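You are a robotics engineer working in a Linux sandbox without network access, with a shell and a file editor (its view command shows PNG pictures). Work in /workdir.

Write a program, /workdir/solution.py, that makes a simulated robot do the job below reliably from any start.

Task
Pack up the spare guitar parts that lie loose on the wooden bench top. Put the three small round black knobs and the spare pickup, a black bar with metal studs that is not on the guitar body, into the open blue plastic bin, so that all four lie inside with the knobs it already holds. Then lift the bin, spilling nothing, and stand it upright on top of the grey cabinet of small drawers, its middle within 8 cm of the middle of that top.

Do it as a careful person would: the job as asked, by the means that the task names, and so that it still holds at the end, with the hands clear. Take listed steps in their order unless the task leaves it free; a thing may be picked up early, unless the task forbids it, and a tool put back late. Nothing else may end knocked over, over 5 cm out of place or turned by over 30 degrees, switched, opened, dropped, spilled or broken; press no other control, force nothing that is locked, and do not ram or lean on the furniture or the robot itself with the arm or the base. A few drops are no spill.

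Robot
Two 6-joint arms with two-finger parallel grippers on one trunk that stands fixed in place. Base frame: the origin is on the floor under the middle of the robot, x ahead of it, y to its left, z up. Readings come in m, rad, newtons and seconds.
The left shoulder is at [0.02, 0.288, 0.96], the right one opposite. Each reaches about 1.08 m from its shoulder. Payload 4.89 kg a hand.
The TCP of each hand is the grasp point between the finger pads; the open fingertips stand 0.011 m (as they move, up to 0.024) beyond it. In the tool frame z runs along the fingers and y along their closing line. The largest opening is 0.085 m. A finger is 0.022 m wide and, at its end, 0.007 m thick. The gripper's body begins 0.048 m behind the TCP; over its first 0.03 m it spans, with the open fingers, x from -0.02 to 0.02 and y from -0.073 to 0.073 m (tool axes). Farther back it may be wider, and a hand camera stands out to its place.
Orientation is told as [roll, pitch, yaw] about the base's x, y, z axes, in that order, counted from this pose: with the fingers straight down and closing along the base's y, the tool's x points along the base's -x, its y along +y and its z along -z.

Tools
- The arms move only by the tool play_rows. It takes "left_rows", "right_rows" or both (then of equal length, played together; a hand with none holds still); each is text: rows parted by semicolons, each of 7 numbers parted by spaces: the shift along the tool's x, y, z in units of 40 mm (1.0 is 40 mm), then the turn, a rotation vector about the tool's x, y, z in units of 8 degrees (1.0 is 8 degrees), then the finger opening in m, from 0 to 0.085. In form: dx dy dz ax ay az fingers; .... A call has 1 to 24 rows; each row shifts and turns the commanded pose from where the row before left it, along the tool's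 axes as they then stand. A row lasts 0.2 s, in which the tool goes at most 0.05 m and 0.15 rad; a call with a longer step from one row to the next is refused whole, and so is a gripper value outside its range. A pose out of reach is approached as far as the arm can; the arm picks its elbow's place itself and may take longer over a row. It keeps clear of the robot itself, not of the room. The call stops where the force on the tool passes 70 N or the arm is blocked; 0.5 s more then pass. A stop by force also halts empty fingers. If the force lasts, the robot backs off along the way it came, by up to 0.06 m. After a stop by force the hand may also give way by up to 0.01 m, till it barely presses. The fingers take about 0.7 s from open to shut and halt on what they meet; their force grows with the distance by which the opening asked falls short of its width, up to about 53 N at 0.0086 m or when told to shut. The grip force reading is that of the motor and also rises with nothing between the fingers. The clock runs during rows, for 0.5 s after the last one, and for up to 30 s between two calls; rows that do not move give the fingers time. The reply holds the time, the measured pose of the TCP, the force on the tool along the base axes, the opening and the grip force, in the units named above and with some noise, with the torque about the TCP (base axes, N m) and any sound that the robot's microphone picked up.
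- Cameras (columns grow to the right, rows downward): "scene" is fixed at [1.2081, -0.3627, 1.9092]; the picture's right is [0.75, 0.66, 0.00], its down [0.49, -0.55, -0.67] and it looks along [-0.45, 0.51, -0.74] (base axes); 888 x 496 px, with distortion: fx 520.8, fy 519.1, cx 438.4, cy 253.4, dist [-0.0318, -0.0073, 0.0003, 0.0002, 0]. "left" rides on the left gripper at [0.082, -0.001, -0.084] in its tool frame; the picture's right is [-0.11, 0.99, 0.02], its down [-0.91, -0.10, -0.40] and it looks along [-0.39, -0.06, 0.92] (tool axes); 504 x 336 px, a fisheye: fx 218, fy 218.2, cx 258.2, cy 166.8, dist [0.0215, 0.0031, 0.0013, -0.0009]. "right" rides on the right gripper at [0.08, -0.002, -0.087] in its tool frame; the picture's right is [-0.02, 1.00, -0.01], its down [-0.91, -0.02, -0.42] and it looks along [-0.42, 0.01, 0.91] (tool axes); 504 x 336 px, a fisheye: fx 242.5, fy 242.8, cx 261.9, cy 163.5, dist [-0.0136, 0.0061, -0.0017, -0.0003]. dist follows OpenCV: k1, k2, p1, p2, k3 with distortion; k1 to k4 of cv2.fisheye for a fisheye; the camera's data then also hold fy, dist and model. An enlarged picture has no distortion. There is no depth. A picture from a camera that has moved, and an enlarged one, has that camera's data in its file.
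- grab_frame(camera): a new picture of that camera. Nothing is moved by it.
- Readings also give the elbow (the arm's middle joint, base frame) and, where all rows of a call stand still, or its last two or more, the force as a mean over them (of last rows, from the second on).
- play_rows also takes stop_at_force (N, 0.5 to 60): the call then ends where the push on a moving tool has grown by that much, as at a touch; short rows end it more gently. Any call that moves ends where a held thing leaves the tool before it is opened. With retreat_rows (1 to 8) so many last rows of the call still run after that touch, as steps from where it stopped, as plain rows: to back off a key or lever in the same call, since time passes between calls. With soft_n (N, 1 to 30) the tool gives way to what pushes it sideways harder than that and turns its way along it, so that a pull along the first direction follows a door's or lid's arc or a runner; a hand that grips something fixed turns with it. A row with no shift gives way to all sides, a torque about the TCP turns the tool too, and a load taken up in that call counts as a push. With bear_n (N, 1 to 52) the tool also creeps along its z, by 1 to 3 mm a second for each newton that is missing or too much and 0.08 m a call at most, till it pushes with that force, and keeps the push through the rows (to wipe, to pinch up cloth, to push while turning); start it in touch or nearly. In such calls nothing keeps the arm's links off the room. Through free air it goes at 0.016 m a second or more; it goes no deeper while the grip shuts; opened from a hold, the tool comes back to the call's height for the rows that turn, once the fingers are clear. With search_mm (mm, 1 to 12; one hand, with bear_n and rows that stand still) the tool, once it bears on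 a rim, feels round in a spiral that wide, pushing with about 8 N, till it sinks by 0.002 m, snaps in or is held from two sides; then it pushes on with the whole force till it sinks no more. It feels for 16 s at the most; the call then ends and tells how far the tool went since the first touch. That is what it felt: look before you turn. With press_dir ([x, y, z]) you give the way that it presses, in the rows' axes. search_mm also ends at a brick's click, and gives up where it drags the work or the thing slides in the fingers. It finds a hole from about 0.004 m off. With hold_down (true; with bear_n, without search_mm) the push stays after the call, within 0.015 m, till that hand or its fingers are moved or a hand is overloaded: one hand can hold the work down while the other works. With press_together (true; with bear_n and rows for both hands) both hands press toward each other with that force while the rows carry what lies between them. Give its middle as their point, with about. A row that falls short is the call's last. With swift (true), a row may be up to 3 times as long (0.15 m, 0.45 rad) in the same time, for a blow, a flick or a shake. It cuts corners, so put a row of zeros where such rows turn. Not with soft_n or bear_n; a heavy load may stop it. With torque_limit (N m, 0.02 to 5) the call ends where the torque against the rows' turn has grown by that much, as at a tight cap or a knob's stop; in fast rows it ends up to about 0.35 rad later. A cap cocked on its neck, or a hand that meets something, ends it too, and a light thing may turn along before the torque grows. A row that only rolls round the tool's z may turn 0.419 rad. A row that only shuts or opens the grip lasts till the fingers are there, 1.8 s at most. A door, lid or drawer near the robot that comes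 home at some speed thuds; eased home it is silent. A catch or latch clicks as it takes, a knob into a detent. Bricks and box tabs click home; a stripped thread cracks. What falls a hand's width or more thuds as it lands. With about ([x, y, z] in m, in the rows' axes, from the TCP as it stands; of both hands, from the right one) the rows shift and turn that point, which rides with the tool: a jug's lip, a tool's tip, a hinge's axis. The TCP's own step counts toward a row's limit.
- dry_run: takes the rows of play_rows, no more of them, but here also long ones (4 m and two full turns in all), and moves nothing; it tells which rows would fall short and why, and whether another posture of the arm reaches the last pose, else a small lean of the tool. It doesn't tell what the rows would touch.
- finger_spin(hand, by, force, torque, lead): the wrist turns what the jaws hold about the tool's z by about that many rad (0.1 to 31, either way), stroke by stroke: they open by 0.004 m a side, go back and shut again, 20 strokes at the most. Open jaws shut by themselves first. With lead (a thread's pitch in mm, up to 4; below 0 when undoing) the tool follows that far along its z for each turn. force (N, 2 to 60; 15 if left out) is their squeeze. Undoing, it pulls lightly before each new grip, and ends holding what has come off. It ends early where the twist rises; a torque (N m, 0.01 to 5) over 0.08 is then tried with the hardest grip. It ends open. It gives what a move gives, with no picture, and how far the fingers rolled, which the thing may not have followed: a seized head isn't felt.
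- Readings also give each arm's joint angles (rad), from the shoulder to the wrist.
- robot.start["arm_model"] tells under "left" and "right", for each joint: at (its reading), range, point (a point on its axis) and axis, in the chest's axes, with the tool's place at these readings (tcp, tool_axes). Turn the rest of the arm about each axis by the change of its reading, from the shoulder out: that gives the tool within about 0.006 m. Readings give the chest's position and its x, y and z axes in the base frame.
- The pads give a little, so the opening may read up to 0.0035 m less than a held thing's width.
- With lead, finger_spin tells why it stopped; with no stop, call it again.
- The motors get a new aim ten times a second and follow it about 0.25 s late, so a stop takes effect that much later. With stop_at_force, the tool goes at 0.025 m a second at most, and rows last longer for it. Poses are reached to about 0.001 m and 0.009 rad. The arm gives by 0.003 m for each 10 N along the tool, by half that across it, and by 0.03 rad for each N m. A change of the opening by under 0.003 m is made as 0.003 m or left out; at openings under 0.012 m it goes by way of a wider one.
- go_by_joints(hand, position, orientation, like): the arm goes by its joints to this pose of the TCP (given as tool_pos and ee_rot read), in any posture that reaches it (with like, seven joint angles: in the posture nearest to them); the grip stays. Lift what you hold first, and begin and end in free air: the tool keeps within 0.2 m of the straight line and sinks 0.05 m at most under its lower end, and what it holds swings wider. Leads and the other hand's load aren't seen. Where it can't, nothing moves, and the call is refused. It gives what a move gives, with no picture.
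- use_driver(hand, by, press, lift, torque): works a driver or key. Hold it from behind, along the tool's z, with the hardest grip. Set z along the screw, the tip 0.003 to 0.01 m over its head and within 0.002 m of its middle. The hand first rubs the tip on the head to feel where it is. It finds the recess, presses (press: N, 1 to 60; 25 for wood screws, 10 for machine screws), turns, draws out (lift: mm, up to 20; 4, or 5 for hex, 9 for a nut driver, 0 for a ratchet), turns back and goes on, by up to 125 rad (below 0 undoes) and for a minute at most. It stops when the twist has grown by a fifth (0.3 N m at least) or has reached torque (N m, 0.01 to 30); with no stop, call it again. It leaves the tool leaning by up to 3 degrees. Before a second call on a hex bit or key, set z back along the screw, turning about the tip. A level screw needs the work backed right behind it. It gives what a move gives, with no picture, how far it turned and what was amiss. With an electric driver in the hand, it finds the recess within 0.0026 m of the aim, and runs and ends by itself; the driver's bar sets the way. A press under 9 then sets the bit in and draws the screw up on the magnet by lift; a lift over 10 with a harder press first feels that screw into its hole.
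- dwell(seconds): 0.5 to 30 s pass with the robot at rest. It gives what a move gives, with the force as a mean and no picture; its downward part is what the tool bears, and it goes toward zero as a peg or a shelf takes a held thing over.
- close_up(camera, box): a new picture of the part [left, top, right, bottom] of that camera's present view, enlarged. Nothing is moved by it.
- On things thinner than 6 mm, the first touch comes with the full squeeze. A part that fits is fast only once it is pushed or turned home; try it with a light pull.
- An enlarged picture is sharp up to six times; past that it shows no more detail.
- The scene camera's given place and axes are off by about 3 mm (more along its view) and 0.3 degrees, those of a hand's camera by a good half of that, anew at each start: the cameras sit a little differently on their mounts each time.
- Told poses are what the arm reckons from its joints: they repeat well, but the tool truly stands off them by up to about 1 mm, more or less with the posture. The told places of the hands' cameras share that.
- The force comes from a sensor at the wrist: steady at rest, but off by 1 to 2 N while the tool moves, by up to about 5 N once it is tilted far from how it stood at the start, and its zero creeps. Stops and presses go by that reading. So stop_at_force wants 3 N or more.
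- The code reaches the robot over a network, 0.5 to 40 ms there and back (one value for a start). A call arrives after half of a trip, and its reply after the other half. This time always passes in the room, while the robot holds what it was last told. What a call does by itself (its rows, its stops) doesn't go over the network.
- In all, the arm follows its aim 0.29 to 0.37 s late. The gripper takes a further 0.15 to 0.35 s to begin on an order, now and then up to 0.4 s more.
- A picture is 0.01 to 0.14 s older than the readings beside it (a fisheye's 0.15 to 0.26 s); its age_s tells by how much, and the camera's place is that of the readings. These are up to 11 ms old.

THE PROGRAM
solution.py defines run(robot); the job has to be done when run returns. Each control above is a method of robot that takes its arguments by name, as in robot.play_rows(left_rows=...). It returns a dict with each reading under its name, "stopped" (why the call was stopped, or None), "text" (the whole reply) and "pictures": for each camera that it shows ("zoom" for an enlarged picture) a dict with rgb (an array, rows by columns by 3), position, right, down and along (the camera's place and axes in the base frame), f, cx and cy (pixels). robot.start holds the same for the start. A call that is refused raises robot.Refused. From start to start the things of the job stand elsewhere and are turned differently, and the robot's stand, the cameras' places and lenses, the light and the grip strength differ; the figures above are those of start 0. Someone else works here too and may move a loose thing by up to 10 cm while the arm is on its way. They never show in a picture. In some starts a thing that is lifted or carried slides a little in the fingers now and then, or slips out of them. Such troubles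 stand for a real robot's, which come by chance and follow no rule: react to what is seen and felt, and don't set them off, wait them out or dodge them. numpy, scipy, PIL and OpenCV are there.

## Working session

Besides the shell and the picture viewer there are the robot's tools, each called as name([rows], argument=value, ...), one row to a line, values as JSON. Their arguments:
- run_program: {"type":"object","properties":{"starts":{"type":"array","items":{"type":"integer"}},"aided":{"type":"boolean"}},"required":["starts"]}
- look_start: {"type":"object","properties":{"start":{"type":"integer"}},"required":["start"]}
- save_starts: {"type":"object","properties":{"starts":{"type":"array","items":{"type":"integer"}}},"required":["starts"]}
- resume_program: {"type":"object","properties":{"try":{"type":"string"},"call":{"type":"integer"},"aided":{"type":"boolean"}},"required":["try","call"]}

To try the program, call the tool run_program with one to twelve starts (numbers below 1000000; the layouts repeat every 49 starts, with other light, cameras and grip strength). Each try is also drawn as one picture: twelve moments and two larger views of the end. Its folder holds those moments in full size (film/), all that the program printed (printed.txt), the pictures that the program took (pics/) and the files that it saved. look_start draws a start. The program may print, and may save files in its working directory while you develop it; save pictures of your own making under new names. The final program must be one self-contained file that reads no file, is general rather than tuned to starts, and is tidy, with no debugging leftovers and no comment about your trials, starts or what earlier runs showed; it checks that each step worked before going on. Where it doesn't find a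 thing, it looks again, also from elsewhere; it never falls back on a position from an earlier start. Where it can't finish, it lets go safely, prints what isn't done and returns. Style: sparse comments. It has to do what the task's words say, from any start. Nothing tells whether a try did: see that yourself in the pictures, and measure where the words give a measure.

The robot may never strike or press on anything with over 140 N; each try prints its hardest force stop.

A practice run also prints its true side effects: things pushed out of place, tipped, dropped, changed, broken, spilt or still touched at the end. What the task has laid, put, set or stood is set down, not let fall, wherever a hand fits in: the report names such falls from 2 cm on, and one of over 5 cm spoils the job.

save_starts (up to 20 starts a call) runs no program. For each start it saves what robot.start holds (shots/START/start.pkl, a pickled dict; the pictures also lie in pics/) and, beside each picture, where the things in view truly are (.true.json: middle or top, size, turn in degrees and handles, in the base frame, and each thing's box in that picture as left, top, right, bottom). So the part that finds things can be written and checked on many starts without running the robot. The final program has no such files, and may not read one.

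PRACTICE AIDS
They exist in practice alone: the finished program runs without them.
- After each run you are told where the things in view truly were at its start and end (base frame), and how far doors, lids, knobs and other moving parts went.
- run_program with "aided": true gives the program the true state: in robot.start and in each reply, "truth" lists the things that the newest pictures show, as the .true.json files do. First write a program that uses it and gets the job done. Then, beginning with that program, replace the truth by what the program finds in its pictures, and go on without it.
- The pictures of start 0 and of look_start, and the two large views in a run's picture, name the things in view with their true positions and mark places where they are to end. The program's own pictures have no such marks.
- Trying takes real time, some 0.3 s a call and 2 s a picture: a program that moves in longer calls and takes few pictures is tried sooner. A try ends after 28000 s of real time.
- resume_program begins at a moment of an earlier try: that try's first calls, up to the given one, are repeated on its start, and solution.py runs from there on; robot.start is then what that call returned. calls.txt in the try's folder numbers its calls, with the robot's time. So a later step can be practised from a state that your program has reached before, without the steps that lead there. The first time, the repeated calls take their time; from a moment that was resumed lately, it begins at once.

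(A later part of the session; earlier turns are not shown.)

resume_program(try="040_start70", call=327, aided=true)

```text
start 70: the program ran to its end; ended at 618 s after 29 calls; force stops 0; side effects: knob bin is still touched; picture: runs/044_start70/film.png
truly, at the start (base frame, m): control knob middle [0.578, 0.353, 0.892], turned -65.0 degrees; knob bin middle [0.622, -0.183, 0.95], turned -60.0 degrees; control knob middle [0.383, 0.184, 0.892], turned 4.0 degrees; control knob middle [0.503, 0.07, 0.892], turned -49.0 degrees; spare pickup middle [0.387, -0.095, 0.893], turned -34.0 degrees; parts cabinet top top [1.004, 0.6, 1.199], turned -48.0 degrees
truly, at the end (base frame, m): control knob middle [0.716, -0.183, 1.192], turned 115.0 degrees; knob bin middle [0.621, -0.182, 1.246], turned -61.0 degrees; control knob middle [0.703, -0.136, 1.193], turned -60.0 degrees; spare pickup middle [0.683, -0.171, 1.193], turned 120.0 degrees; parts cabinet top top [1.004, 0.6, 1.199], turned -48.0 degrees; dome knob middle [0.537, -0.18, 1.195], turned -61.0 degrees; skirted knob middle [0.577, -0.161, 1.193], turned 80.0 degrees; barrel knob middle [0.613, -0.143, 1.192], turned -139.0 degrees; barrel knob middle [0.599, -0.195, 1.191], turned 127.0 degrees; skirted knob middle [0.554, -0.223, 1.192], turned -14.0 degrees; dome knob middle [0.638, -0.169, 1.194], turned -92.0 degrees; dome knob middle [0.609, -0.231, 1.194], turned 174.0 degrees; barrel knob middle [0.565, -0.255, 1.191], turned 33.0 degrees; skirted knob middle [0.657, -0.207, 1.191], turned -45.0 degrees; cap middle [0.409, 0.725, 1.132], turned -64.0 degrees; bottle of fretboard oil middle [0.409, 0.725, 1.07], turned -64.0 degrees
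truly, parts that move: E tuning key turns from 0 (shut) to 360 (open) degrees: -0 at the start, -0 to -0 on the way, -0 at the end; A tuning key turns from 0 (shut) to 360 (open) degrees: -0 at the start, -0 to -0 on the way, -0 at the end; D tuning key turns from 0 (shut) to 360 (open) degrees: -0 at the start, -0 to -0 on the way, -0 at the end; G tuning key turns from 0 (shut) to 360 (open) degrees: -0 at the start, -0 to -0 on the way, -0 at the end; winder crank turns from 0 (shut) to 360 (open) degrees: 0 at the start, 0 to 0 on the way, 0 at the end; winder bobbin turns from 0 (shut) to 360 (open) degrees: 0 at the start, 0 to 0 on the way, 0 at the end; top left parts cabinet drawer slides from 0 (shut) to 131 (open) mm: 0 at the start, 0 to 0 on the way, 0 at the end; top second parts cabinet drawer slides from 0 (shut) to 131 (open) mm: 0 at the start, 0 to 0 on the way, 0 at the end
[ 0.05  -0.076  0.117  3.142  0.96   0.   ] 0.13072255889758183
grip tilt 0 [ 50. -76.  53.] 9 [30.  0.] 0 
up 85.0 tilt 2 [ 50. -74.  55.] 9 [31. -1.] 2 
 tilt 2 [ 50. -75.  55.] 9 [30. -1.] 2 
 tilt 2 [ 50. -75.  55.] 9 [30. -1.] 2 
 tilt 2 [ 51. -75.  55.] 8 [24. -7.] 2 
 tilt 1 [ 50. -76.  54.] 9 [30. -1.] 1
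```

```bash
cd /workdir && cat src/00_head.py src/30_arm.py src/40_plans.py
```

```text
"""Pack the loose knobs and the spare pickup into the blue bin and stand the bin on the drawer cabinet.

A pose is [x, y, z, yaw, lean, roll]; a positive lean points the fingers towards the yaw direction.
Shapes are given at a nominal size; their scale and all places are measured in each run.
"""
from collections import Counter, namedtuple
from dataclasses import dataclass

import cv2
import numpy as np
from scipy import ndimage, optimize, spatial
from scipy.spatial.transform import Rotation

UP = np.array([0.0, 0.0, 1.0])
FINGERS_DOWN = np.diag([-1.0, 1.0, -1.0])
DEG = np.pi / 180

BIN_X, BIN_Y, BIN_RIM, BIN_LIP = 0.124, 0.0785, 0.132, 0.073  # half length, half width, heights; +x is the low front
BIN_WALL, BIN_RETURN = 0.003, 0.012
CABINET_X, CABINET_Y, CABINET_HEIGHT = 0.21, 0.083, 0.312  # half length, half depth, height; -y is the drawer side
KNOB_RADIUS, KNOB_HEIGHT = 0.0125, 0.017
PICKUP_X, PICKUP_Y, PICKUP_HEIGHT = 0.0495, 0.01, 0.019

PLACE, PLACE_AND_SCALE = (0, 1, 3), (0, 1, 3, 6)  # what a fit may change, of [x, y, z, yaw, lean, roll, scale]
FAR_TRUST = 0.4  # the weight of the scene camera beside a hand camera that is close by
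MOST_STEPS, MOST_REPEATS = 60, 6


class Setback(Exception):
    """A step did not work as planned."""


class Impasse(Setback):
    """A step did not work, and trying it again would not help."""


# ---------------------------------------------------------------- the arms

Posture = namedtuple("Posture", "bearing radius spare swing twist joints")


class Arm:
    def __init__(self, robot, name):
        self.robot, self.name = robot, name
        self.side = 1 if name == "left" else -1
        self.reading = robot.start
        model = robot.start["arm_model"][name]
        point, axis = np.array(model["point"]), np.array(model["axis"])
        self.base = point[0] + robot.start["chest position"]
        self.upper_arm, self.forearm = (np.linalg.norm(np.cross(point[b] - point[a], axis[1]))
                                        for a, b in ((1, 3), (3, 4)))
        self.wrist_offset = abs((point[5] - point[0]) @ axis[1])
        self.wrist_length = abs((point[6] - point[4]) @ axis[5])
        self.hand_length = abs((model["tcp"] - point[5]) @ axis[6])
        self.pose = self.measured
        self.opening = 0.085
        self.last_bearing = 110 * DEG
        self.posts = np.array([self.base * [1, -1, 1]])  # the feet of upright lines to keep away from
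        self.unreached = []
        self.cabinet = None
        self.lens = (robot.start["pictures"][name]["position"] - self.pose[:3]) @ tool_axes(self.pose)

    @property
    def measured(self):
        roll, pitch, yaw = self.reading[self.name + "_ee_rot"]
        return np.array([*self.reading[self.name + "_tool_pos"], yaw, -pitch, roll])

    @property
    def width(self):
        return self.reading[self.name + "_width"]

    @property
    def shut_on_nothing(self):
        return self.width <= 0.001

    def outline(self, opening):
        return hand_points(opening, self.lens)

    def posture(self, poses):
        """Elbow-up inverse kinematics: the arm's bearing, its spare reach, two wrist angles and wrist points."""
        axes = tool_axes(poses)
        x, z = axes[..., 0], axes[..., 2]
        wrist = poses[..., :3] - self.hand_length * z - self.base
        radius = np.hypot(wrist[..., 0], wrist[..., 1])
        bearing = np.arctan2(wrist[..., 1], wrist[..., 0])
        bearing = bearing + self.side * np.arcsin(np.minimum(self.wrist_offset / radius, 1))
        ahead, aside = heading(bearing), heading(bearing + np.pi / 2)
        link = unit(np.cross(z, aside))
        forearm_end = wrist - self.wrist_length * link + self.side * self.wrist_offset * aside
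        return Posture(bearing=bearing, radius=radius,
                       spare=self.upper_arm + self.forearm - np.linalg.norm(forearm_end, axis=-1),
                       swing=np.arcsin(np.clip((z * aside).sum(-1), -1, 1)),
                       twist=np.arctan2((x * np.cross(z, link)).sum(-1), -(x * link).sum(-1)),
                       joints=np.stack([wrist, wrist - self.wrist_length * link, forearm_end], -2) + self.base)

    def slack(self, poses):
        """How comfortably poses are reached, roughly in metres; negative where they are not."""
        posture = self.posture(poses)
        hand = tool_to_world(poses, np.array([0 * self.lens, self.lens]))
        to_posts = np.concatenate([hand, posture.joints], -2)[..., None, :] - self.posts
        to_posts[..., 2] = np.minimum(to_posts[..., 2], 0)
        unlike = [level_distance(poses, pose) + 0.1 * abs(wrap(poses[..., 3:] - pose[3:])).sum(-1) - 0.05
                  for pose in self.unreached[-3:]]
        return np.min([posture.spare - 0.008,
                       0.4 * (posture.radius - 0.225),
                       level_distance(hand, self.base).min(-1) - 0.2,
                       posture.joints[..., 0, 0] - 0.16,
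                       0.1 * (57 * DEG - abs(self.side * posture.swing + 5 * DEG)),
                       0.1 * (165 * DEG - abs(posture.twist)),
                       0.2 * (66 * DEG + self.side * posture.bearing),
                       0.2 * (self.last_bearing - self.side * posture.bearing),
                       np.linalg.norm(to_posts, axis=-1).min((-2, -1)) - 0.21,
                       *unlike], axis=0)

    def from_cabinet(self, poses):
        """How far hand and wrist keep in front of the cabinet, and so of the wall and its shelves."""
        if self.cabinet is None:
            return np.ones(poses.shape[:-1])
        points = np.concatenate([poses[..., None, :3], self.posture(poses).joints], -2)
        return self.cabinet.scale * (-CABINET_Y - self.cabinet.to_local(points)[..., 1]).min(-1) - 0.12

    def keep_shoulder_off(self, bench, margin):
        """Limit the outward swing where it would bring the shoulder's housing against the bench's edge."""
        depth = max(self.base[2] - bench.height - margin, 0)
        half_width = np.sqrt(max(0.06 ** 2 - depth ** 2, 0))
        bearings = np.arange(0, 110) * DEG
        housing = (self.base + (0.197 + margin) * heading(self.side * (bearings - np.pi / 2))
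                   + half_width * heading(self.side * bearings))
        self.last_bearing = bearings[(bench.from_edge(housing) > 0) & (half_width > 0)].min(initial=110 * DEG)

    @property
    def rest_pose(self):
        direction = self.side * min(25 * DEG, self.last_bearing - 27 * DEG)
        return np.array([*(self.base + 0.35 * heading(direction) + 0.5 * UP), direction, 0, 0])

    def resting_posts(self):
        """Where the hand and the upper arm rise up when the arm rests."""
        inward = heading(self.posture(self.rest_pose).bearing - self.side * np.pi / 2)
        return np.array([self.rest_pose[:3], self.base + 0.15 * inward])

    def unwound(self, pose):
        """The same pose, with the yaw that the last joint reaches without passing its limit."""
        posture = self.posture(pose)
        yaw = posture.bearing + posture.twist
        return np.array([*pose[:3], yaw + wrap(pose[3] - yaw), *pose[4:]])

    def route(self, poses, step):
        """Poses one row apart along straight legs, bent where these would leave the arm's reach."""
        corners = [self.unwound(np.asarray(pose, float)) for pose in poses]
        path = np.vstack([np.linspace(a, b, 60) for a, b in zip(corners, corners[1:])])
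        ends = self.posture(path[[0, -1]])
        for _ in range(14):
            posture = self.posture(path)
            push = (np.minimum(posture.spare - min(0.012, *ends.spare), 0)
                    - np.minimum(posture.radius - min(0.34, *ends.radius), 0))
            path[:, :3] += push[:, None] * heading(posture.bearing)
        changes = np.diff(path, axis=0)
        effort = np.maximum(np.linalg.norm(changes[:, :3], axis=1), abs(changes[:, 3:]).sum(1) / 3.2) / step
        progress = np.concatenate([[0], np.cumsum(effort + 1e-9)])
        marks = np.linspace(0, progress[-1], int(progress[-1]) + 2)
        return np.stack([np.interp(marks, progress, column) for column in path.T], 1)

    def _play(self, path, **options):
        axes = tool_axes(path)
        shifts = np.einsum("ni,nij->nj", np.diff(path[:, :3], axis=0), axes[:-1]) / 0.04
        turns = Rotation.from_matrix(np.swapaxes(axes[:-1], 1, 2) @ axes[1:]).as_rotvec() / (8 * DEG)
        rows = ";".join(" ".join(f"{value:.5f}" for value in (*shift, *turn, self.opening))
                        for shift, turn in zip(shifts, turns))
        self.reading = self.robot.play_rows(**{self.name + "_rows": rows}, **options)
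        miss = self.measured - path[-1]
        miss[3:] = wrap(miss[3:])
        arrived = not self.reading["stopped"] and abs(miss[:3]).max() < 0.006 and abs(miss[3:]).max() < 0.06
        # Rows build on the commanded pose, which the readings only show with the joints' play.
        self.pose = path[-1] + (0.25 if arrived else 1) * miss
        return arrived

    def try_go(self, *poses, step=0.04, **options):
        path = self.route([self.pose, *poses], step)
        return all(self._play(path[i:i + 25], **options) for i in range(0, len(path) - 1, 24))

    def go(self, *poses, **options):
        if self.try_go(*poses, **options):
            return
        nearly_there = not self.reading["stopped"] and np.linalg.norm(self.pose[:3] - poses[-1][:3]) < 0.02
        if nearly_there and self.try_go(poses[-1], **options):
            return
        if not self.reading["stopped"]:
            self.unreached.append(poses[-1])
            raise Setback(f"the {self.name} arm did not reach its aim")
        if "left the tool" in self.reading["stopped"]:
            raise Setback(f"what the {self.name} hand held has slipped out")
        raise Setback(f"the {self.name} arm was stopped on its way")

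    def over(self, pose, height):
        """The pose, moved up or down until the hand's lowest point is at this height."""
        return shifted(pose, UP * (height - tool_to_world(pose, self.outline(0.02))[:, 2].min()))

    def way_to(self, pose, height):
        """The corners of a way on which the whole hand keeps above this height."""
        top = max(self.over(self.pose, height)[2], self.over(pose, height)[2], self.pose[2], pose[2])
        return at_height(self.pose, top), at_height(pose, top), pose

    def way_out(self, pose, height):
        """The corners of a low way from a pose at the cabinet: up to this height, then back towards the base."""
        height = max(height, pose[2] + 0.02)
        clear = shifted(at_height(pose, height), -0.04 * heading(pose[3]))
        outside = shifted(clear, 0.3 * unit((self.base - pose[:3]) * [1, 1, 0]))
        return at_height(pose, max(height - 0.03, pose[2])), clear, outside

    def travel(self, pose, height):
        self.go(*self.way_to(pose, height))

    def feel_down(self, pose, force=4):
        """Go down until something is touched; returns the height that was left."""
        self.try_go(pose, step=0.005, stop_at_force=force)
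        return self.pose[2] - pose[2]

    def settle(self):
        """Bear down lightly with a yielding wrist, so that what has touched down on an edge comes to stand flat."""
        down = -UP @ tool_axes(self.pose)
        self._play(np.tile(self.pose, (25, 1)), bear_n=8, soft_n=3, press_dir=down.tolist())
        self.pose = self.measured

    def grip(self, opening):
        self.opening = float(np.clip(opening, 0, 0.085))
        self._play(np.tile(self.pose, (3, 1)))
        return self.width

    def upward_force(self):
        self.reading = self.robot.dwell(seconds=0.6)
        return self.reading[self.name + "_force"][2]

    def view(self, picture, held=()):
        finger = finger_points(self.width)
        clouds = [finger, finger * [1, -1, 1], combinations([-0.02, 0.02], [-0.04, 0.04], [-0.048, -0.08]), *held]
        return View(picture, [tool_to_world(self.measured, cloud) for cloud in clouds])

    def look(self, held=()):
        self.reading = self.robot.dwell(seconds=0.5)
        return self.view(self.robot.grab_frame(camera=self.name)["pictures"][self.name], held)

    def zoom(self, target, radius):
        """An enlarged picture of the ball of this radius around the target."""
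        wide = self.look()
        middle, half = wide.project(target), wide.focal[0] * np.arctan(radius / np.linalg.norm(target - wide.position))
        box = np.clip([*(middle - half), *(middle + half)], 0, np.tile(wide.clear.shape[::-1], 2) - 1)
        return self.view(self.robot.close_up(camera=self.name, box=[int(v) for v in box])["pictures"]["zoom"])

    def viewpoint(self, target, direction, distance, lowest):
        """The cost and pose of the best view of the target, past the fingers and nearly along the direction."""
        angles = combinations(np.arange(-180, 180, 15), np.arange(-50, 71, 10), np.arange(-40, 41, 10)) * DEG
        axes = rotation(angles) @ FINGERS_DOWN
        sight = axes @ [-np.sin(11 * DEG), 0, np.cos(11 * DEG)]
        poses = np.hstack([target - distance * sight - axes @ self.lens, angles])
        twist = self.posture(poses).twist
        cost = (np.arccos(np.clip(sight @ unit(direction), -1, 1)) + 0.15 * abs(angles[:, 2])
                + 0.04 * abs(twist - self.posture(self.pose).twist) + 0.02 * abs(twist)
                + 2 * np.maximum(-self.side * poses[:, 1] - 0.1 * poses[:, 0], 0))
        too_low = tool_to_world(poses, self.outline(0.085))[..., 2].min(1) < lowest
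        cost[too_low | (self.slack(poses) < 0.005) | (self.from_cabinet(poses) < 0)] = np.inf
        return cost.min(), poses[cost.argmin()]


# ---------------------------------------------------------------- planning

Choice = namedtuple("Choice", "cost pose")
Transfer = namedtuple("Transfer", "cost arm part pose")
Carry = namedtuple("Carry", "cost arm start end")
Pinch = namedtuple("Pinch", "width gap row half_size")  # gap: tips over the bench; row: preferred x in the bin
PINCHES = {"knob": Pinch(0.0215, 0.005, -0.088, (KNOB_RADIUS, KNOB_RADIUS, KNOB_HEIGHT / 2)),
           "pickup": Pinch(0.02, 0.006, -0.045, (PICKUP_X, PICKUP_Y, PICKUP_HEIGHT / 2))}
BESIDE_TAB = 0.029  # from the pickup's middle; its side tab is in the fingers' way unless it lies face up
PICK_PLAY, RELEASE_PLAY, WALL_OPENING = 0.017, 0.008, 0.045
EASY_TRANSFER, EASY_CARRY = 4.5, 3.5  # costs from which a better place for the bin is sought first


def by_cost(choice):
    return choice.cost


def shortfall(value, wanted):
    return np.maximum(1 - value / wanted, 0)


def cheapest(cost, poses, possible):
    if not possible.any():
        return Choice(np.inf, None)
    best = np.where(possible, cost, np.inf).argmin()
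    return Choice(cost[best], poses[best])


def part_hull(part):
    """Points round the part's bottom, then the same round its top."""
    x, y, z = PINCHES[part.kind].half_size
    if part.kind == "knob":
        ring = heading(np.arange(8) * np.pi / 4)
    else:
        ring = combinations(np.linspace(-1, 1, 8), [-1, 1], [0])
    return part.body.to_world(np.vstack([ring, ring + 2 * UP]) * [x, y, z])


def pick_opening(part):
    return PINCHES[part.kind].width * part.body.scale * (1 if part.face_up else ON_EDGE) + PICK_PLAY


def crowding(hand, room, height):
    """A penalty for having points of the hand over other things: the lower, the worse."""
    weight = np.interp(hand[..., 2] - height, [0.02, 0.05, 0.06, 0.2], [1, 0.5, 0.12, 0.05])
    penalty = np.minimum(shortfall(room(hand), 0.004), 4) * weight
    return penalty.max(-1) + 5 * penalty.mean(-1)


def plan_pick(arm, part, lean, bin_, room, failed):
    body, pinch = part.body, PINCHES[part.kind]
    width = pinch.width * body.scale
    if part.kind == "knob":
        yaw, aside = combinations(np.arange(0, 360, 10) * DEG, [-0.004, 0, 0.004]).T
    else:
        yaw, aside = combinations(body.yaw + np.array([0, np.pi]), [-BESIDE_TAB, -0.004, 0, 0.004, BESIDE_TAB]).T
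    best_aside = BESIDE_TAB if part.kind == "pickup" and not part.face_up else 0
    poses = np.outer(yaw, [0, 0, 0, 1, 0, 0]) + [0, 0, 0, 0, lean, 0]
    pad = tool_to_world(poses, UP * tip_length(width) + [(0, 0, -0.005), (0.008, 0, 0), (-0.008, 0, 0)])
    poses[:, :3] = body.foot + aside[:, None] * heading(yaw) - pad[:, 0]
    poses[:, 2] = body.foot[2] + pinch.gap - pad[..., 2].min(1)
    hand = tool_to_world(poses, arm.outline(pick_opening(part)))
    from_bin = distance_to_bin(bin_, hand).min(1)
    slack = np.minimum(arm.slack(poses), arm.slack(shifted(poses, UP * 0.16)))
    cost = (3 * lean ** 2 + 60 * abs(abs(aside) - best_aside) + 0.5 * crowding(hand, room, body.foot[2])
            + 2 * shortfall(from_bin, 0.025) + shortfall(slack, 0.03) + 0.05 * abs(arm.posture(poses).twist))
    for pose in failed:
        cost += (level_distance(pose, poses) < 0.02) * (0.9 + np.cos(2 * (yaw - pose[3])) + 0.2 * np.cos(yaw - pose[3]))
    return cheapest(cost, poses, (from_bin > 0.006) & (slack > 0) & (arm.from_cabinet(poses) > 0))


def plan_drag(arm, part, bin_, room):
    """Where shut fingers press on the part's top, and where they slide it to so that it lies free."""
    way, length, turn = combinations(np.arange(0, 360, 15) * DEG, [0.03, 0.045, 0.06], [0, np.pi]).T
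    shifts = length[:, None] * heading(way)
    top = part_hull(part).max(0)[2] + tip_length(0)
    starts = np.column_stack([at_height(part.body.foot + 0.005 * heading(way), top), way + turn, 0 * way, 0 * way])
    ends, hulls = shifted(starts, shifts), part_hull(part) + shifts[:, None]
    hand = tool_to_world(starts, arm.outline(0))
    around = np.minimum(room(hulls), 0.5 * distance_to_bin(bin_, hulls))
    cost = 6 * shortfall(around, 0.04).mean(1) + 10 * length + 0.2 * crowding(hand, room, part.body.foot[2])
    cost[(np.minimum(arm.slack(starts), arm.slack(ends)) < 0) | (distance_to_bin(bin_, hand).min(1) < 0.006)] = np.inf
    return Carry(cost.min(), arm, starts[cost.argmin()], ends[cost.argmin()])


def plan_release(arm, kind, held, opening, bin_, floor_room, failed=()):
    """Where to let go of the points `held` (tool axes): low over free floor, with the hand clear of the walls."""
    angles = combinations(np.arange(-180, 180, 15), np.arange(-30, 31, 6), np.arange(-24, 25, 6)) * DEG
    angles = angles[np.hypot(angles[:, 1], angles[:, 2]) < 32 * DEG]
    turn = np.swapaxes(rotation(angles) @ FINGERS_DOWN, 1, 2)
    middle, half = held.mean(0), len(held) // 2
    part, hand = (held - middle) @ turn, (arm.outline(opening) - middle) @ turn
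    tips = (combinations([-0.011, 0, 0.011], np.outer([-1, 1], opening / 2 + np.array([0, 0.012])).ravel(),
                         [tip_length(opening)]) - middle) @ turn
    both = np.concatenate([part, hand], 1)
    rise = part[:, half] - part[:, 0]
    tilt = np.arccos(np.clip(unit(rise)[:, 2], -1, 1))
    places = combinations(np.arange(-0.105, 0.09, 0.006), np.arange(-0.056, 0.057, 0.004), [0])
    places = places[np.argsort(shortfall(floor_room(places), 0.012) + places[:, 0])[:330]] * bin_.scale
    inner = (np.array([BIN_X, BIN_Y]) - BIN_WALL) * bin_.scale
    best = Choice(np.inf, None)
    for fall, fall_cost in ((0.004, 0), (0.009, 0.2), (0.014, 0.6), (0.018, 1.5), (0.03, 5)):
        if fall_cost > best.cost:
            break
        z = BIN_WALL * bin_.scale + np.linalg.norm(rise[0]) / 2 + fall
        inside = (both[..., 2:] + z < BIN_RIM * bin_.scale + 0.004) * both[..., :2]
        clearance = np.minimum(inner + places[:, :2] + inside.min(1)[:, None],
                               inner - places[:, :2] - inside.max(1)[:, None]).min(-1)
        off_floor = both[..., 2].min(1) + z > BIN_WALL * bin_.scale + 0.001
        way, place = np.nonzero((clearance > 0.002) & (off_floor & (tilt < 40 * DEG))[:, None])
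        if not len(way):
            continue
        spots = places[place] + UP * z
        poses = np.hstack([bin_.to_world((spots - middle @ turn[way]) / bin_.scale), angles[way] + [bin_.yaw, 0, 0]])
        room = floor_room((spots[:, None] + part[way, :half]) / bin_.scale).min(1)
        tip_room = floor_room((spots[:, None] + tips[way]) / bin_.scale)
        tip_room = np.maximum(tip_room, tips[way, :, 2] + z - 0.025 * bin_.scale).min(1)
        cost = (fall_cost + 2.5 * shortfall(clearance[way, place], 0.009) + 1.5 * shortfall(room, 0.005)
                + 0.5 * shortfall(tip_room, 0.004) + 2 * tilt[way] ** 2
                + 80 * np.clip(spots[:, 0] / bin_.scale - PINCHES[kind].row, 0, 0.025))
        for pose in failed:
            cost += 2.0 * (level_distance(pose, poses) < 0.012) * (abs(wrap(poses[:, 3:] - pose[3:])).max(1) < 0.3)
        order = np.lexsort([cost, way])
        few = order[np.arange(len(way)) - np.searchsorted(way, way[order]) < 12]
        slack = np.minimum(arm.slack(poses[few]), arm.slack(shifted(poses[few], UP * 0.16)))
        best = min(best, cheapest(cost[few] + shortfall(slack, 0.025), poses[few], slack > 0), key=by_cost)
    return best


def plan_transfer(arm, part, bin_, room, floor_room, failed=()):
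    """The pick that is best together with the release that it allows."""
    picks = [plan_pick(arm, part, lean, bin_, room, failed) for lean in np.arange(-36, 37, 12) * DEG]
    best = Transfer(np.inf, arm, part, None)
    for pick in sorted(picks, key=by_cost)[:3]:
        if pick.cost < best.cost:
            held, opening = world_to_tool(pick.pose, part_hull(part)), pick_opening(part) - PICK_PLAY + RELEASE_PLAY
            release = plan_release(arm, part.kind, held, opening, bin_, floor_room)
            if pick.cost + release.cost < best.cost:
                best = Transfer(pick.cost + release.cost, arm, part, pick.pose)
    return best


def wall_grips(arm, scale):
    """Poses that pinch the rim of a bin standing at the origin, as deep as the hand fits, with their costs."""
    x, y = (BIN_X - BIN_WALL / 2) * scale, (BIN_Y - BIN_WALL / 2) * scale
    spots = [(-way * short, side * y, np.arccos(way), 70, 8 * short)
             for side in (-1, 1) for way in (-1, 1) for short in (0, 0.02, 0.035, 0.05)]
    spots += [(-x, 0, way * np.pi / 2, 20, 1.5) for way in (-1, 1)]  # only a steep grip bears the lever on the back
    bin_, hand = Body.upright(np.zeros(3), 0, scale), arm.outline(WALL_OPENING)
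    depths = np.arange(0.02, -0.001, -0.002)
    grips, costs = [], []
    for *place, yaw, most_lean, cost in spots:
        for lean in np.arange(0, most_lean + 1, 5) * DEG:
            poses = np.array([[*place, BIN_RIM * scale - depth, yaw, lean, 0] for depth in depths])
            fits = distance_to_bin_walls(bin_, tool_to_world(poses, hand)).min(1) > 0.002
            if fits.any():
                grips.append(poses[fits.argmax()])
                costs.append(cost + 0.3 * lean + 1.2 * shortfall(depths[fits.argmax()], 0.02) ** 2)
    return np.array(grips), np.array(costs)


def at_stands(points, stands):
    """The points, turned and moved to each stand [x, y, z, yaw]."""
    return points @ np.swapaxes(rotation(np.outer(stands[:, 3], [1, 0, 0])), 1, 2) + stands[:, None, :3]


def bin_footprints(stands, scale):
    return at_stands(scale * combinations(np.linspace(-BIN_X, BIN_X, 14), np.linspace(-BIN_Y, BIN_Y, 9), [0]), stands)


def grips_at(grips, stands):
    poses = np.tile(grips, (len(stands), 1, 1))
    poses[..., :3] = at_stands(grips[:, :3], stands)
    poses[..., 3] += stands[:, 3:]
    return poses


def headroom(arm, poses):
    """How far hand and wrist keep from the space over the cabinet that a shelf may take up."""
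    def distance(points):
        local = arm.cabinet.to_local(points)
        return arm.cabinet.scale * box_distance(local, (-0.3, -0.04, CABINET_HEIGHT + 0.27), (2, 1, 2)).min(-1)

    spine = tool_to_world(poses, np.array([(-0.02, 0, -0.09), (-0.02, 0, -0.12), (0, 0, -0.16), (0, 0, -0.2)]))
    return np.minimum(distance(arm.posture(poses).joints) - 0.075, distance(spine) - 0.048)


def plan_carry(arm, bin_, stands, stand_costs, height, failed=()):
    """The best grip and stand to take the bin to, with its foot at this height on the way."""
    grips, costs = wall_grips(arm, bin_.scale)
    starts = grips_at(grips, np.array([[*bin_.foot, bin_.yaw]]))[0]
    ends = grips_at(grips, stands)
    for pose in failed:
        costs += 0.6 * (level_distance(pose, starts) < 0.01) * (abs(starts[:, 4] - pose[4]) < 8 * DEG)
    lifted, arriving = shifted(starts, UP * min(0.06, height - bin_.foot[2])), at_height(ends, grips[:, 2] + height)
    start_slack = np.minimum(arm.slack(starts), arm.slack(lifted))
    end_slack = np.min([arm.slack(ends), arm.slack(arriving), headroom(arm, arriving)], axis=0)
    cost = costs + stand_costs[:, None] + 0.6 * shortfall(start_slack, 0.025) + 0.8 * shortfall(end_slack, 0.025)
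    cost[(end_slack < 0) | (start_slack < 0)] = np.inf
    for stand, grip in zip(*np.unravel_index(np.argsort(cost, axis=None)[:200], cost.shape)):
        if np.isinf(cost[stand, grip]):
            break
        path = arm.route([lifted[grip], at_height(lifted[grip], arriving[stand, grip, 2]), arriving[stand, grip]], 0.03)
        if min(arm.slack(path).min(), headroom(arm, path).min()) > -0.003:
            return Carry(cost[stand, grip], arm, starts[grip], ends[stand, grip])
    return Carry(np.inf, arm, None, None)


def plan_shelving(arm, bin_, height, failed=()):
    cabinet = arm.cabinet
    along, forward, turn = combinations(np.linspace(-0.04, 0.04, 5), [0, -0.015, -0.03], np.arange(0, 360, 5) * DEG).T
    feet = cabinet.to_world(np.stack([along, forward, np.full_like(along, CABINET_HEIGHT)], 1))
    costs = 8 * abs(along) + 15 * abs(forward) + 0.3 * abs(np.sin(turn))
    return plan_carry(arm, bin_, np.column_stack([feet, cabinet.yaw + turn]), costs, height, failed)
```

```bash
cd /workdir && sed -n 1,300p src/50_job.py
```

```text
# ---------------------------------------------------------------- the job

class Job:
    def __init__(self, robot):
        self.robot = robot
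        self.arms = [Arm(robot, "left"), Arm(robot, "right")]
        self.bin = self.bench = self.cabinet = self.contents = None
        self.bin_in_doubt = self.shelved = False
        self.to_pack = Counter(knob=3, pickup=1)
        self.lost = Counter()  # parts that left the hand and were not seen in the bin
        self.unseen = Counter()  # those of them that left it over the bin
        self.unconfirmed = Counter()  # those of them that did not turn up on the bench either
        self.under_way = None  # the kind of part that was taken up and is not yet counted
        self.taken_from = None  # the pose and opening with which the held thing can be put back
        self.leads, self.dismissed, self.failed_picks, self.failed_carries = [], [], [], []
        self.surveys = 0
        self.room_before_loss = self.room_before_fall = None  # the bare bench before a part, or the bin, fell
        self.clearance = 0.04  # of the carried bin over the cabinet

    # ---- moving and looking

    @property
    def safe_height(self):
        return self.bin.foot[2] + BIN_RIM * self.bin.scale + 0.035

    @property
    def cabinet_top(self):
        return self.cabinet.to_world(UP * CABINET_HEIGHT)

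    @property
    def bin_on_bench(self):
        return self.bin.foot[2] < self.bench.height + CABINET_HEIGHT / 2

    def use(self, arm):
        self.arm = arm
        for other in self.arms:
            if other is not arm and np.linalg.norm(other.pose[:3] - other.rest_pose[:3]) > 0.02:
                other.travel(other.rest_pose, self.safe_height)

    def in_reach(self, points):
        return np.min([level_distance(points, arm.base) for arm in self.arms], axis=0) < 0.92

    def scene(self, trust=1.0):
        return View(self.robot.grab_frame(camera="scene")["pictures"]["scene"], trust=trust)

    def look_at(self, target, distance, radius, direction=-UP):
        height = self.safe_height + 0.025
        options = [(*arm.viewpoint(target, direction, distance, height), arm) for arm in self.arms]
        cost, pose, arm = min(options, key=lambda option: option[0] + 0.15 * (option[2] is not self.arm))
        if np.isinf(cost):
            raise Setback("no camera can be brought to a place that has to be seen")
        self.use(arm)
        arm.opening = 0.085
        arm.travel(pose, height)
        return arm.zoom(target, radius)

    def overviews(self):
        """Pictures from all three cameras, first as the hands stand and then from other places."""
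        yield [self.scene()] + [arm.look() for arm in self.arms]
        for turn, lean in ((0, 20), (35, 25), (-35, 25)):
            for arm in sorted(self.arms, key=lambda arm: arm is not self.arm):
                arm.travel(np.array([0.5, arm.side * 0.28, arm.base[2] + 0.42, turn * DEG, lean * DEG, 0]), 0)
            yield [self.scene()] + [arm.look() for arm in self.arms]

    def withdraw(self):
        """Raise the hand over the bin's rim, and take it out from under the shelf if it is at the cabinet."""
        arm = self.arm
        if arm.from_cabinet(arm.pose) < 0:
            arm.try_go(*arm.way_out(arm.pose, self.safe_height + 0.01), step=0.02)
        else:
            arm.try_go(arm.way_to(arm.pose, self.safe_height)[0], step=0.015)

    # ---- getting to know the place

    def lay_out(self, corner, margin):
        self.bench = Bench(corner)
        for arm, other in zip(self.arms, self.arms[::-1]):
            arm.keep_shoulder_off(self.bench, margin)
            other.posts = arm.resting_posts()

    def find_bench(self):
        for views in self.overviews():
            bin_ = spot_bin(views)
            corner = bin_ and spot_corner(views, bin_)
            if corner:
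                break
        else:
            raise Setback("the blue bin was not found on a bench")
        self.bin = bin_
        self.lay_out(corner, 0.025)
        self.bench.update(self.look_at(corner.to_world([0.25, 0.18, 0]), 0.4, 0.28), bin_)
        bin_.foot[2] = corner.foot[2] = self.feel_bench()
        self.bin = fit_bin(views, bin_, PLACE_AND_SCALE, (0.03, 0.02, 0.01))[0]
        self.lay_out(spot_corner(views, self.bin) or corner, 0.003)
        self.measure_bin(PLACE_AND_SCALE)

    def feel_bench(self):
        arm, spots = self.arm, self.bench.chart.points[::8, ::8].reshape(-1, 3)
        poses = np.hstack([spots + UP * tip_length(0.02), np.zeros_like(spots)])
        merit = np.min([self.bench.room()(spots), 0.4 * distance_to_bin(self.bin, spots) - 0.02,
                        2 * arm.slack(poses)], axis=0)
        if merit.max() < 0.025:
            raise Setback("no bare spot was seen on the bench")
        pose = poses[merit.argmax()]
        arm.opening = 0.02
        arm.travel(shifted(pose, UP * 0.09), self.safe_height)
        if arm.feel_down(shifted(pose, -UP * 0.08)) < 0.002:
            raise Setback("the bench top was not felt")
        height = arm.pose[2] - tip_length(arm.width)
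        self.withdraw()
        return height

    def find_cabinet(self):
        views = []
        ahead = self.bench.corner.yaw
        for arm in self.arms:
            self.use(arm)
            for swing, turn in ((-25, 35), (20, 10), (0, 60), (0, -20)):
                place = arm.base + 0.45 * heading(ahead + (40 + arm.side * swing) * DEG)
                direction = unit(heading(ahead + (45 + arm.side * turn) * DEG) - 0.7 * UP)
                target = at_height(place, self.bench.height + 0.5) + 0.5 * direction
                cost, pose = arm.viewpoint(target, direction, 0.5, self.bench.height + 0.39)
                if np.isinf(cost):
                    continue
                arm.opening = 0.085
                arm.travel(pose, self.safe_height)
                views.append(arm.look())
                cabinet = len(views) > 1 and spot_cabinet(views[-2:], self.bench, self.bin.scale)
                if cabinet:
                    close = arm.zoom(cabinet.to_world(UP * CABINET_HEIGHT / 2), 0.33)
                    cabinet, share = fit_cabinet(views[-2:] + [close, self.scene()], cabinet, PLACE_AND_SCALE)
                    if share > 0.6:
                        self.cabinet = self.arms[0].cabinet = self.arms[1].cabinet = cabinet
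                        return
        raise Setback("the drawer cabinet was not found")

    def spot_bin_again(self):
        found = next(filter(None, map(spot_bin, self.overviews())), None)
        if not found:
            raise Setback("the bin was not found standing anywhere")
        levels = [self.bench.height] + ([self.cabinet_top[2]] if self.cabinet else [])
        level = min(levels, key=lambda z: abs(z - found.foot[2]))
        self.bin = Body.upright(at_height(found.foot, level), found.yaw, self.bin.scale)

    def measure_bin(self, free=PLACE):
        """Look into the bin from above; returns the area of its floor that is newly covered."""
        for _ in range(4):
            view = self.look_at(self.bin.to_world([-0.01, 0, BIN_RIM]), 0.28, 0.19)
            expected, seen = self.bin, track_bin([view], self.bin, free)
            if not seen:
                self.spot_bin_again()
                continue
            self.bin = seen
            if displacement(seen, expected) < 0.03:
                break
        else:
            raise Setback("the bin was not seen standing on the bench")
        self.bin_in_doubt = False
        self.bench.update(view, self.bin)
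        before, self.contents = self.contents, bin_contents(view, self.bin)
        return 0.0 if before is None else newly_covered(before, self.contents)

    # ---- finding the parts

    def parts_in(self, view, middle, radius):
        plan = Plan(at_height(middle, self.bench.height), radius, 0.002)
        allowed = (self.bench.from_edge(plan.points) > -0.01) & (distance_to_bin(self.bin, plan.points) > 0)
        allowed &= sample(bin_silhouette(view, self.bin), view.project(plan.points)) < 0.5
        return spot_parts(view, plan, allowed, self.bin.scale)

    def scan(self, middle, distance, radius, direction=-UP):
        view = self.look_at(middle, distance, radius, direction)
        self.bench.update(view, self.bin)
        room, missing = self.bench.room(unseen_is_free=True), self.to_pack & self.lost
        parts = [with_credit_for_place(part, room, self.room_before_loss if missing[part.kind] else None)
                 for part in self.parts_in(view, middle, radius * 1.1) if self.in_reach(part.body.foot)]
        self.leads += parts
        return parts

    def survey(self):
        steps = np.arange((0.15, 0.06, 0.24)[self.surveys % 3], 1.2, 0.28)
        spots = self.bench.corner.to_world(combinations(steps, steps, [0]))
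        before_cabinet = self.cabinet.to_local(spots)[:, 1] < -CABINET_Y - 0.25
        self.surveys += 1
        self.leads, self.dismissed = [], []
        for spot in sorted(spots[self.in_reach(spots) & before_cabinet], key=lambda spot: -self.arm.side * spot[1]):
            self.scan(spot, 0.44, 0.27)
        if self.surveys > 1:
            self.scan_round_bin()

    def scan_round_bin(self):
        sides = self.bin.to_world(heading(np.arange(4) * np.pi / 2) * [BIN_X + 0.05, BIN_Y + 0.05, 0])
        for spot in sides[self.in_reach(sides)]:
            self.scan(spot, 0.38, 0.2, 0.15 * unit(self.bin.foot - spot) - UP)

    def check_for_spill(self):
        """Take on again any part that has come to lie beside the bin since it fell."""
        self.leads, self.dismissed = [], []
        self.scan_round_bin()
        spilled = {lead.kind for lead in self.leads
                   if lead.score > SURE and self.room_before_fall(lead.body.foot) > 0.006}
        self.to_pack.update(spilled)
        if not spilled:
            self.room_before_fall = None

    def forget(self, place):
        self.leads = [lead for lead in self.leads if level_distance(lead.body.foot, place) > 0.02]

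    def follow_leads(self, kind, known):
        """Look closely at the likeliest places until one more part of this kind is certain."""
        for _ in range(6):
            passed = self.dismissed + [part.body.foot for part in known]
            leads = [lead for lead in self.leads if lead.kind == kind and lead.score > WORTH_A_LOOK
                     and all(level_distance(lead.body.foot, place) > 0.015 for place in passed)]
            if not leads:
                break
            place = max(leads, key=by_score).body.foot
            self.forget(place)
            for direction in (-UP, 0.25 * unit(self.bin.foot - place) - UP):
                near = [part for part in self.scan(place, 0.32, 0.13, direction)
                        if part.kind == kind and level_distance(part.body.foot, place) < 0.04
                        and all(level_distance(part.body.foot, other.body.foot) > 0.015 for other in known)]
                if near and max(near, key=by_score).score > SURE:
                    return max(near, key=by_score)
            self.dismissed += [place] + [part.body.foot for part in near]
            self.forget(place)
        return None

    def loose_parts(self):
        """The parts that are still to be packed, each as just seen from near."""
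        found = []
        for attempt in range(4):
            if attempt or not self.leads:
                self.survey()
            for kind, count in self.to_pack.items():
                for _ in range(count):
                    part = self.follow_leads(kind, found)
                    if not part:
                        break
                    found.append(part)
                    yield part
            if found:
                return

    # ---- packing the parts

    def transfer_for(self, part, bin_):
        room, floor_room = self.bench.room(), BIN_FLOOR.room(~self.contents)
        transfers = [plan_transfer(arm, part, bin_, room, floor_room, self.failed_picks) for arm in self.arms]
        return min(transfers, key=lambda transfer: transfer.cost + 0.2 * (transfer.arm is not self.arm))

    def pack_next_part(self):
        """Pack a part that is easy to bring over; where none is, try to stand the bin better first."""
        transfers = []
        for part in self.loose_parts():
            transfers.append(self.transfer_for(part, self.bin))
            if transfers[-1].cost < EASY_TRANSFER:
                break
        if not transfers:
            if self.to_pack - self.unseen:
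                raise Impasse("no more loose parts were found")
            self.unconfirmed, self.to_pack = +self.to_pack, Counter()
            return
        cost, arm, part, pose = min(transfers, key=by_cost)
        tries = sum(level_distance(failed, part.body.foot) < 0.025 for failed in self.failed_picks)
        if tries > 1 and tries % 2 == 0 and self.drag_clear(part):
            return
        if cost >= EASY_TRANSFER and self.shift_bin(
                part.body.foot, lambda bin_: self.transfer_for(part, bin_).cost < min(cost - 1.5, 7)):
            return
        if pose is None:
            raise Setback(f"a {part.kind} lies where no hand can take it to the bin")
        self.use(arm)
        self.pick(part, pose)
        self.put_in_bin(part.kind, world_to_tool(pose, part_hull(part)))

    def drag_clear(self, part):
        """Slide a part away from what keeps the fingers from it; tells whether a hand could get at it."""
        self.bench.clear(part_hull(part))
        drags = [plan_drag(arm, part, self.bin, self.bench.room()) for arm in self.arms]
        cost, arm, start, end = min(drags, key=by_cost)
        if np.isinf(cost):
            return False
        self.failed_picks.append(start)
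        self.use(arm)
        arm.opening = 0
        arm.travel(arm.over(start, self.safe_height), self.safe_height)
        if arm.feel_down(shifted(start, -0.008 * UP), force=3) < 0.002:
            raise Setback(f"the {part.kind} was not felt where it was seen")
        arm.try_go(at_height(end, arm.pose[2]), step=0.004, bear_n=4)
        self.withdraw()
        return True

    def holds(self, kind):
        return self.arm.width > 0.6 * PINCHES[kind].width * self.bin.scale

    def pick(self, part, pose):
        arm, place = self.arm, part.body.foot
        arm.opening = 0.085
```

```bash
cd /workdir && sed -n 300,540p src/50_job.py
```

```text
        arm.opening = 0.085
        arm.travel(arm.over(pose, self.safe_height), self.safe_height)
        near = [other for other in self.parts_in(arm.zoom(place, 0.09), place, 0.06)
                if other.kind == part.kind and level_distance(other.body.foot, place) < 0.012
                and abs(np.sin(other.body.yaw - part.body.yaw)) < 0.15]
        if not near:
            self.failed_picks.append(pose)
            raise Setback(f"the {part.kind} is not where it was seen")
        pose = shifted(pose, 0.7 * (max(near, key=by_score).body.foot - place))
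        above = arm.over(pose, self.safe_height)
        opening = arm.opening = pick_opening(part)
        arm.go(above)
        if arm.feel_down(pose) > 0.004:
            self.failed_picks.append(pose)
            raise Setback(f"the fingers met something on the way down to the {part.kind}")
        self.taken_from = pose, opening
        if arm.grip(0) > opening - 0.011 or not self.holds(part.kind):
            self.failed_picks.append(pose)
            raise Setback(f"the {part.kind} was not gripped")
        self.under_way = part.kind
        self.forget(place)
        self.bench.clear(part_hull(part))
        arm.go(above, step=0.03)

    def put_in_bin(self, kind, held):
        arm, failed = self.arm, []
        floor_room = BIN_FLOOR.room(~self.contents)
        opening = max(PINCHES[kind].width * self.bin.scale, arm.width) + RELEASE_PLAY
        for _ in range(6):
            pose = plan_release(arm, kind, held, opening, self.bin, floor_room, failed).pose
            if pose is None:
                break
            arm.travel(arm.over(pose, self.safe_height - 0.01), self.safe_height - 0.01)
            moved = moved_bin([arm.look([held]), self.scene(FAR_TRUST)], self.bin)
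            if moved:
                self.bin = moved
                continue
            short = arm.feel_down(pose, force=3)
            if not self.holds(kind):
                raise Setback(f"the {kind} slipped out of the fingers")
            if short < 0.006 + 0.003 * len(failed):
                self.release(opening)
                return
            failed.append(pose)
            self.withdraw()
        raise Setback(f"the {kind} could not be lowered into the bin")

    def count_part(self):
        """Count the part that was taken up if it left the hand at the bin and the bin has gained it."""
        at_bin = distance_to_bin(self.bin, at_height(self.arm.pose[:3], self.bench.height)) < 0.04
        room_before = self.bench.room()
        gained = self.measure_bin()
        kind, self.under_way = self.under_way, None
        x, y, _ = PINCHES[kind].half_size
        if not at_bin or gained < 1.5 * x * y:
            self.lost[kind] += 1
            self.unseen[kind] += at_bin
            self.leads, self.room_before_loss = [], room_before
            raise Setback(f"the {kind} has not arrived in the bin")
        self.to_pack[kind] -= 1

    # ---- moving the bin

    def grip_bin(self, arm, start):
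        """Pinch the bin's wall; returns the force reading without its weight."""
        self.use(arm)
        arm.opening = WALL_OPENING
        if self.bin_on_bench:
            arm.travel(arm.over(start, self.safe_height), self.safe_height)
        else:
            outside, *way_in = arm.way_out(start, self.safe_height + 0.01)[::-1]
            arm.travel(outside, self.safe_height)
            arm.go(*way_in, step=0.0125, stop_at_force=12)
        if arm.feel_down(start) > 0.005:
            raise Setback("the fingers met something on the way down to the bin's rim")
        unloaded = arm.upward_force()
        self.taken_from = start, WALL_OPENING
        if not 0.0005 < arm.grip(0) < 0.009:
            raise Setback("the bin's wall was not gripped")
        if moved_bin([arm.look(), self.scene(FAR_TRUST)], self.bin):
            raise Setback("the bin is not where it was seen")
        return unloaded

    def carry_bin(self, carry, height):
        """Take the bin by its rim, carry it with its foot at this height and set it down by touch."""
        _, arm, start, end = carry
        self.failed_carries.append(start)
        unloaded = self.grip_bin(arm, start)
        raised = shifted(start, UP * (height - self.bin.foot[2]))
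        arm.go(shifted(start, UP * 0.025), step=0.012)
        if unloaded - arm.upward_force() < 1:
            raise Setback("the bin did not come up with the hand")
        way = arm.route([raised, at_height(end, raised[2])], 0.025)
        arm.go(raised, way[-12:][0], step=0.025)
        if not arm.try_go(way[-1], step=0.0125, stop_at_force=12):
            self.clearance = min(self.clearance + 0.015 * bool(arm.reading["stopped"]), 0.07)
            raise Setback("the bin did not arrive over its place")
        if arm.feel_down(shifted(end, -UP * 0.025), force=6) < 0.002:
            raise Setback("nothing was felt under the bin")
        arm.settle()
        self.bin = moved_with(self.bin, start, end)
        self.failed_carries.clear()
        self.release(WALL_OPENING)

    def shift_bin(self, goal, is_better):
        """Move the bin to a clear place on the bench that passes the test; tells whether there was one."""
        bin_, steps = self.bin, np.arange(-0.4, 0.41, 0.02)
        now = np.array([*bin_.foot, bin_.yaw])
        stands = now + combinations(steps, steps, [0], np.arange(-180, 180, 15) * DEG)
        room = self.bench.room()(bin_footprints(stands, bin_.scale)).min(1)
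        base = min((arm.base for arm in self.arms), key=lambda base: level_distance(base, goal))
        effort = (abs(level_distance(stands, base) - 0.64) + 0.3 * level_distance(stands, now)
                  + 0.03 * abs(stands[:, 3] - now[3]) + 0.15 * shortfall(room, 0.03))
        stands, effort = stands[room > 0.008], effort[room > 0.008]
        parts = [part_hull(lead) for lead in self.leads if lead.score > SURE and self.to_pack[lead.kind]]
        if parts:
            from_parts = spatial.KDTree(np.vstack(parts)).query(bin_footprints(stands, bin_.scale))[0].min(1)
            effort += 0.5 * shortfall(from_parts, 0.08)
        stands = stands[np.argsort(effort)]
        for _ in range(24):
            if not len(stands):
                break
            stand = stands[0]
            way = bin_footprints(np.linspace(now, stand, 12)[2:], bin_.scale)
            blocked = (self.bench.room(unseen_is_free=True)(way) < 0.005) & (self.bench.from_edge(way) > 0.015)
            height = bin_.foot[2] + (0.07 if blocked.any() else 0.03)
            carry = min((plan_carry(arm, bin_, stand[None], np.zeros(1), height, self.failed_carries)
                         for arm in self.arms), key=by_cost)
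            if carry.start is not None and is_better(Body.upright(stand[:3], stand[3], bin_.scale)):
                self.carry_bin(carry, height)
                self.measure_bin()
                return True
            stands = stands[level_distance(stands, stand) + 0.08 * abs(wrap(stands[:, 3] - stand[3])) > 0.06]
        return False

    def shelve_bin(self):
        def best_carry(bin_):
            return min((plan_shelving(arm, bin_, height, self.failed_carries) for arm in self.arms), key=by_cost)

        height = self.cabinet_top[2] + self.clearance
        carry = best_carry(self.bin)
        if carry.cost >= EASY_CARRY and self.bin_on_bench and self.shift_bin(
                self.cabinet_top, lambda bin_: best_carry(bin_).cost < carry.cost - 1):
            return
        if carry.start is None:
            raise Setback("no grip takes the bin to the middle of the cabinet")
        self.carry_bin(carry, height)

    def check_shelved(self):
        """Look at the bin on the cabinet, and move it again if it stands too far from the middle."""
        top = self.cabinet_top
        across = unit((top - self.arm.base) * [1, 1, 0])
        for aside in (0, 0.5, -0.5):
            direction = across + aside * np.cross(UP, across) - 0.5 * UP
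            views = [self.look_at(top + UP * BIN_RIM / 2, 0.5, 0.26, direction), self.scene(FAR_TRUST)]
            seen = track_bin(views, self.bin) or track_bin(views[:1], self.bin)
            if seen:
                break
        else:
            self.spot_bin_again()
            raise Setback("the bin was not seen standing upright on the cabinet")
        self.bin = seen
        self.shelved = level_distance(seen.foot, top) < 0.068
        if not self.shelved:
            self.shelve_bin()

    # ---- the whole

    def release(self, opening):
        self.arm.grip(opening)
        self.taken_from = None
        self.withdraw()

    def let_go(self):
        """Put back whatever is held and take the hand away."""
        arm = self.arm
        if self.taken_from:
            pose, opening = self.taken_from
            had_bin = opening == WALL_OPENING
            if not arm.shut_on_nothing and np.linalg.norm(arm.pose[:3] - pose[:3]) > 0.01:
                self.withdraw()
                arm.try_go(*arm.way_to(arm.over(pose, self.safe_height), self.safe_height), step=0.025)
                arm.feel_down(at_height(arm.pose, pose[2]))
                if had_bin and not arm.shut_on_nothing:
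                    arm.settle()
            if had_bin and arm.shut_on_nothing:
                self.room_before_fall = self.room_before_fall or self.bench.room()
            self.release(opening)
        elif self.bin:
            self.withdraw()

    def next_step(self):
        if self.contents is None:
            self.find_bench()
        elif self.cabinet is None:
            self.find_cabinet()
        elif self.under_way:
            self.count_part()
        elif not self.bin_on_bench:
            self.check_shelved()
        elif self.bin_in_doubt:
            self.measure_bin()
        elif any(self.to_pack.values()):
            self.pack_next_part()
        elif self.room_before_fall:
            self.check_for_spill()
        else:
            self.shelve_bin()

    def work(self):
        setbacks = Counter()
        for _ in range(MOST_STEPS):
            try:
                self.next_step()
            except (Setback, self.robot.Refused) as setback:
                print(f"Setback: {setback}.")
                self.let_go()
                self.bin_in_doubt = True
                setbacks[str(setback)] += 1
                if isinstance(setback, Impasse) or setbacks[str(setback)] > MOST_REPEATS:
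                    return
            if self.shelved:
                return

    def report(self):
        undone = [f"{count} {kind}(s) not in the bin" for kind, count in self.to_pack.items() if count]
        if not self.shelved:
            undone.append("the bin does not stand in the middle of the cabinet's top")
        for kind, count in self.unconfirmed.items():
            print(f"Not confirmed: {count} {kind}(s) let go over the bin, but seen neither in it nor on the bench.")
        print(f"Not done: {'; '.join(undone)}." if undone else "The bin is packed and stands on the cabinet.")


def run(robot):
    job = Job(robot)
    try:
        job.work()
    finally:
        job.let_go()
        job.report()
```

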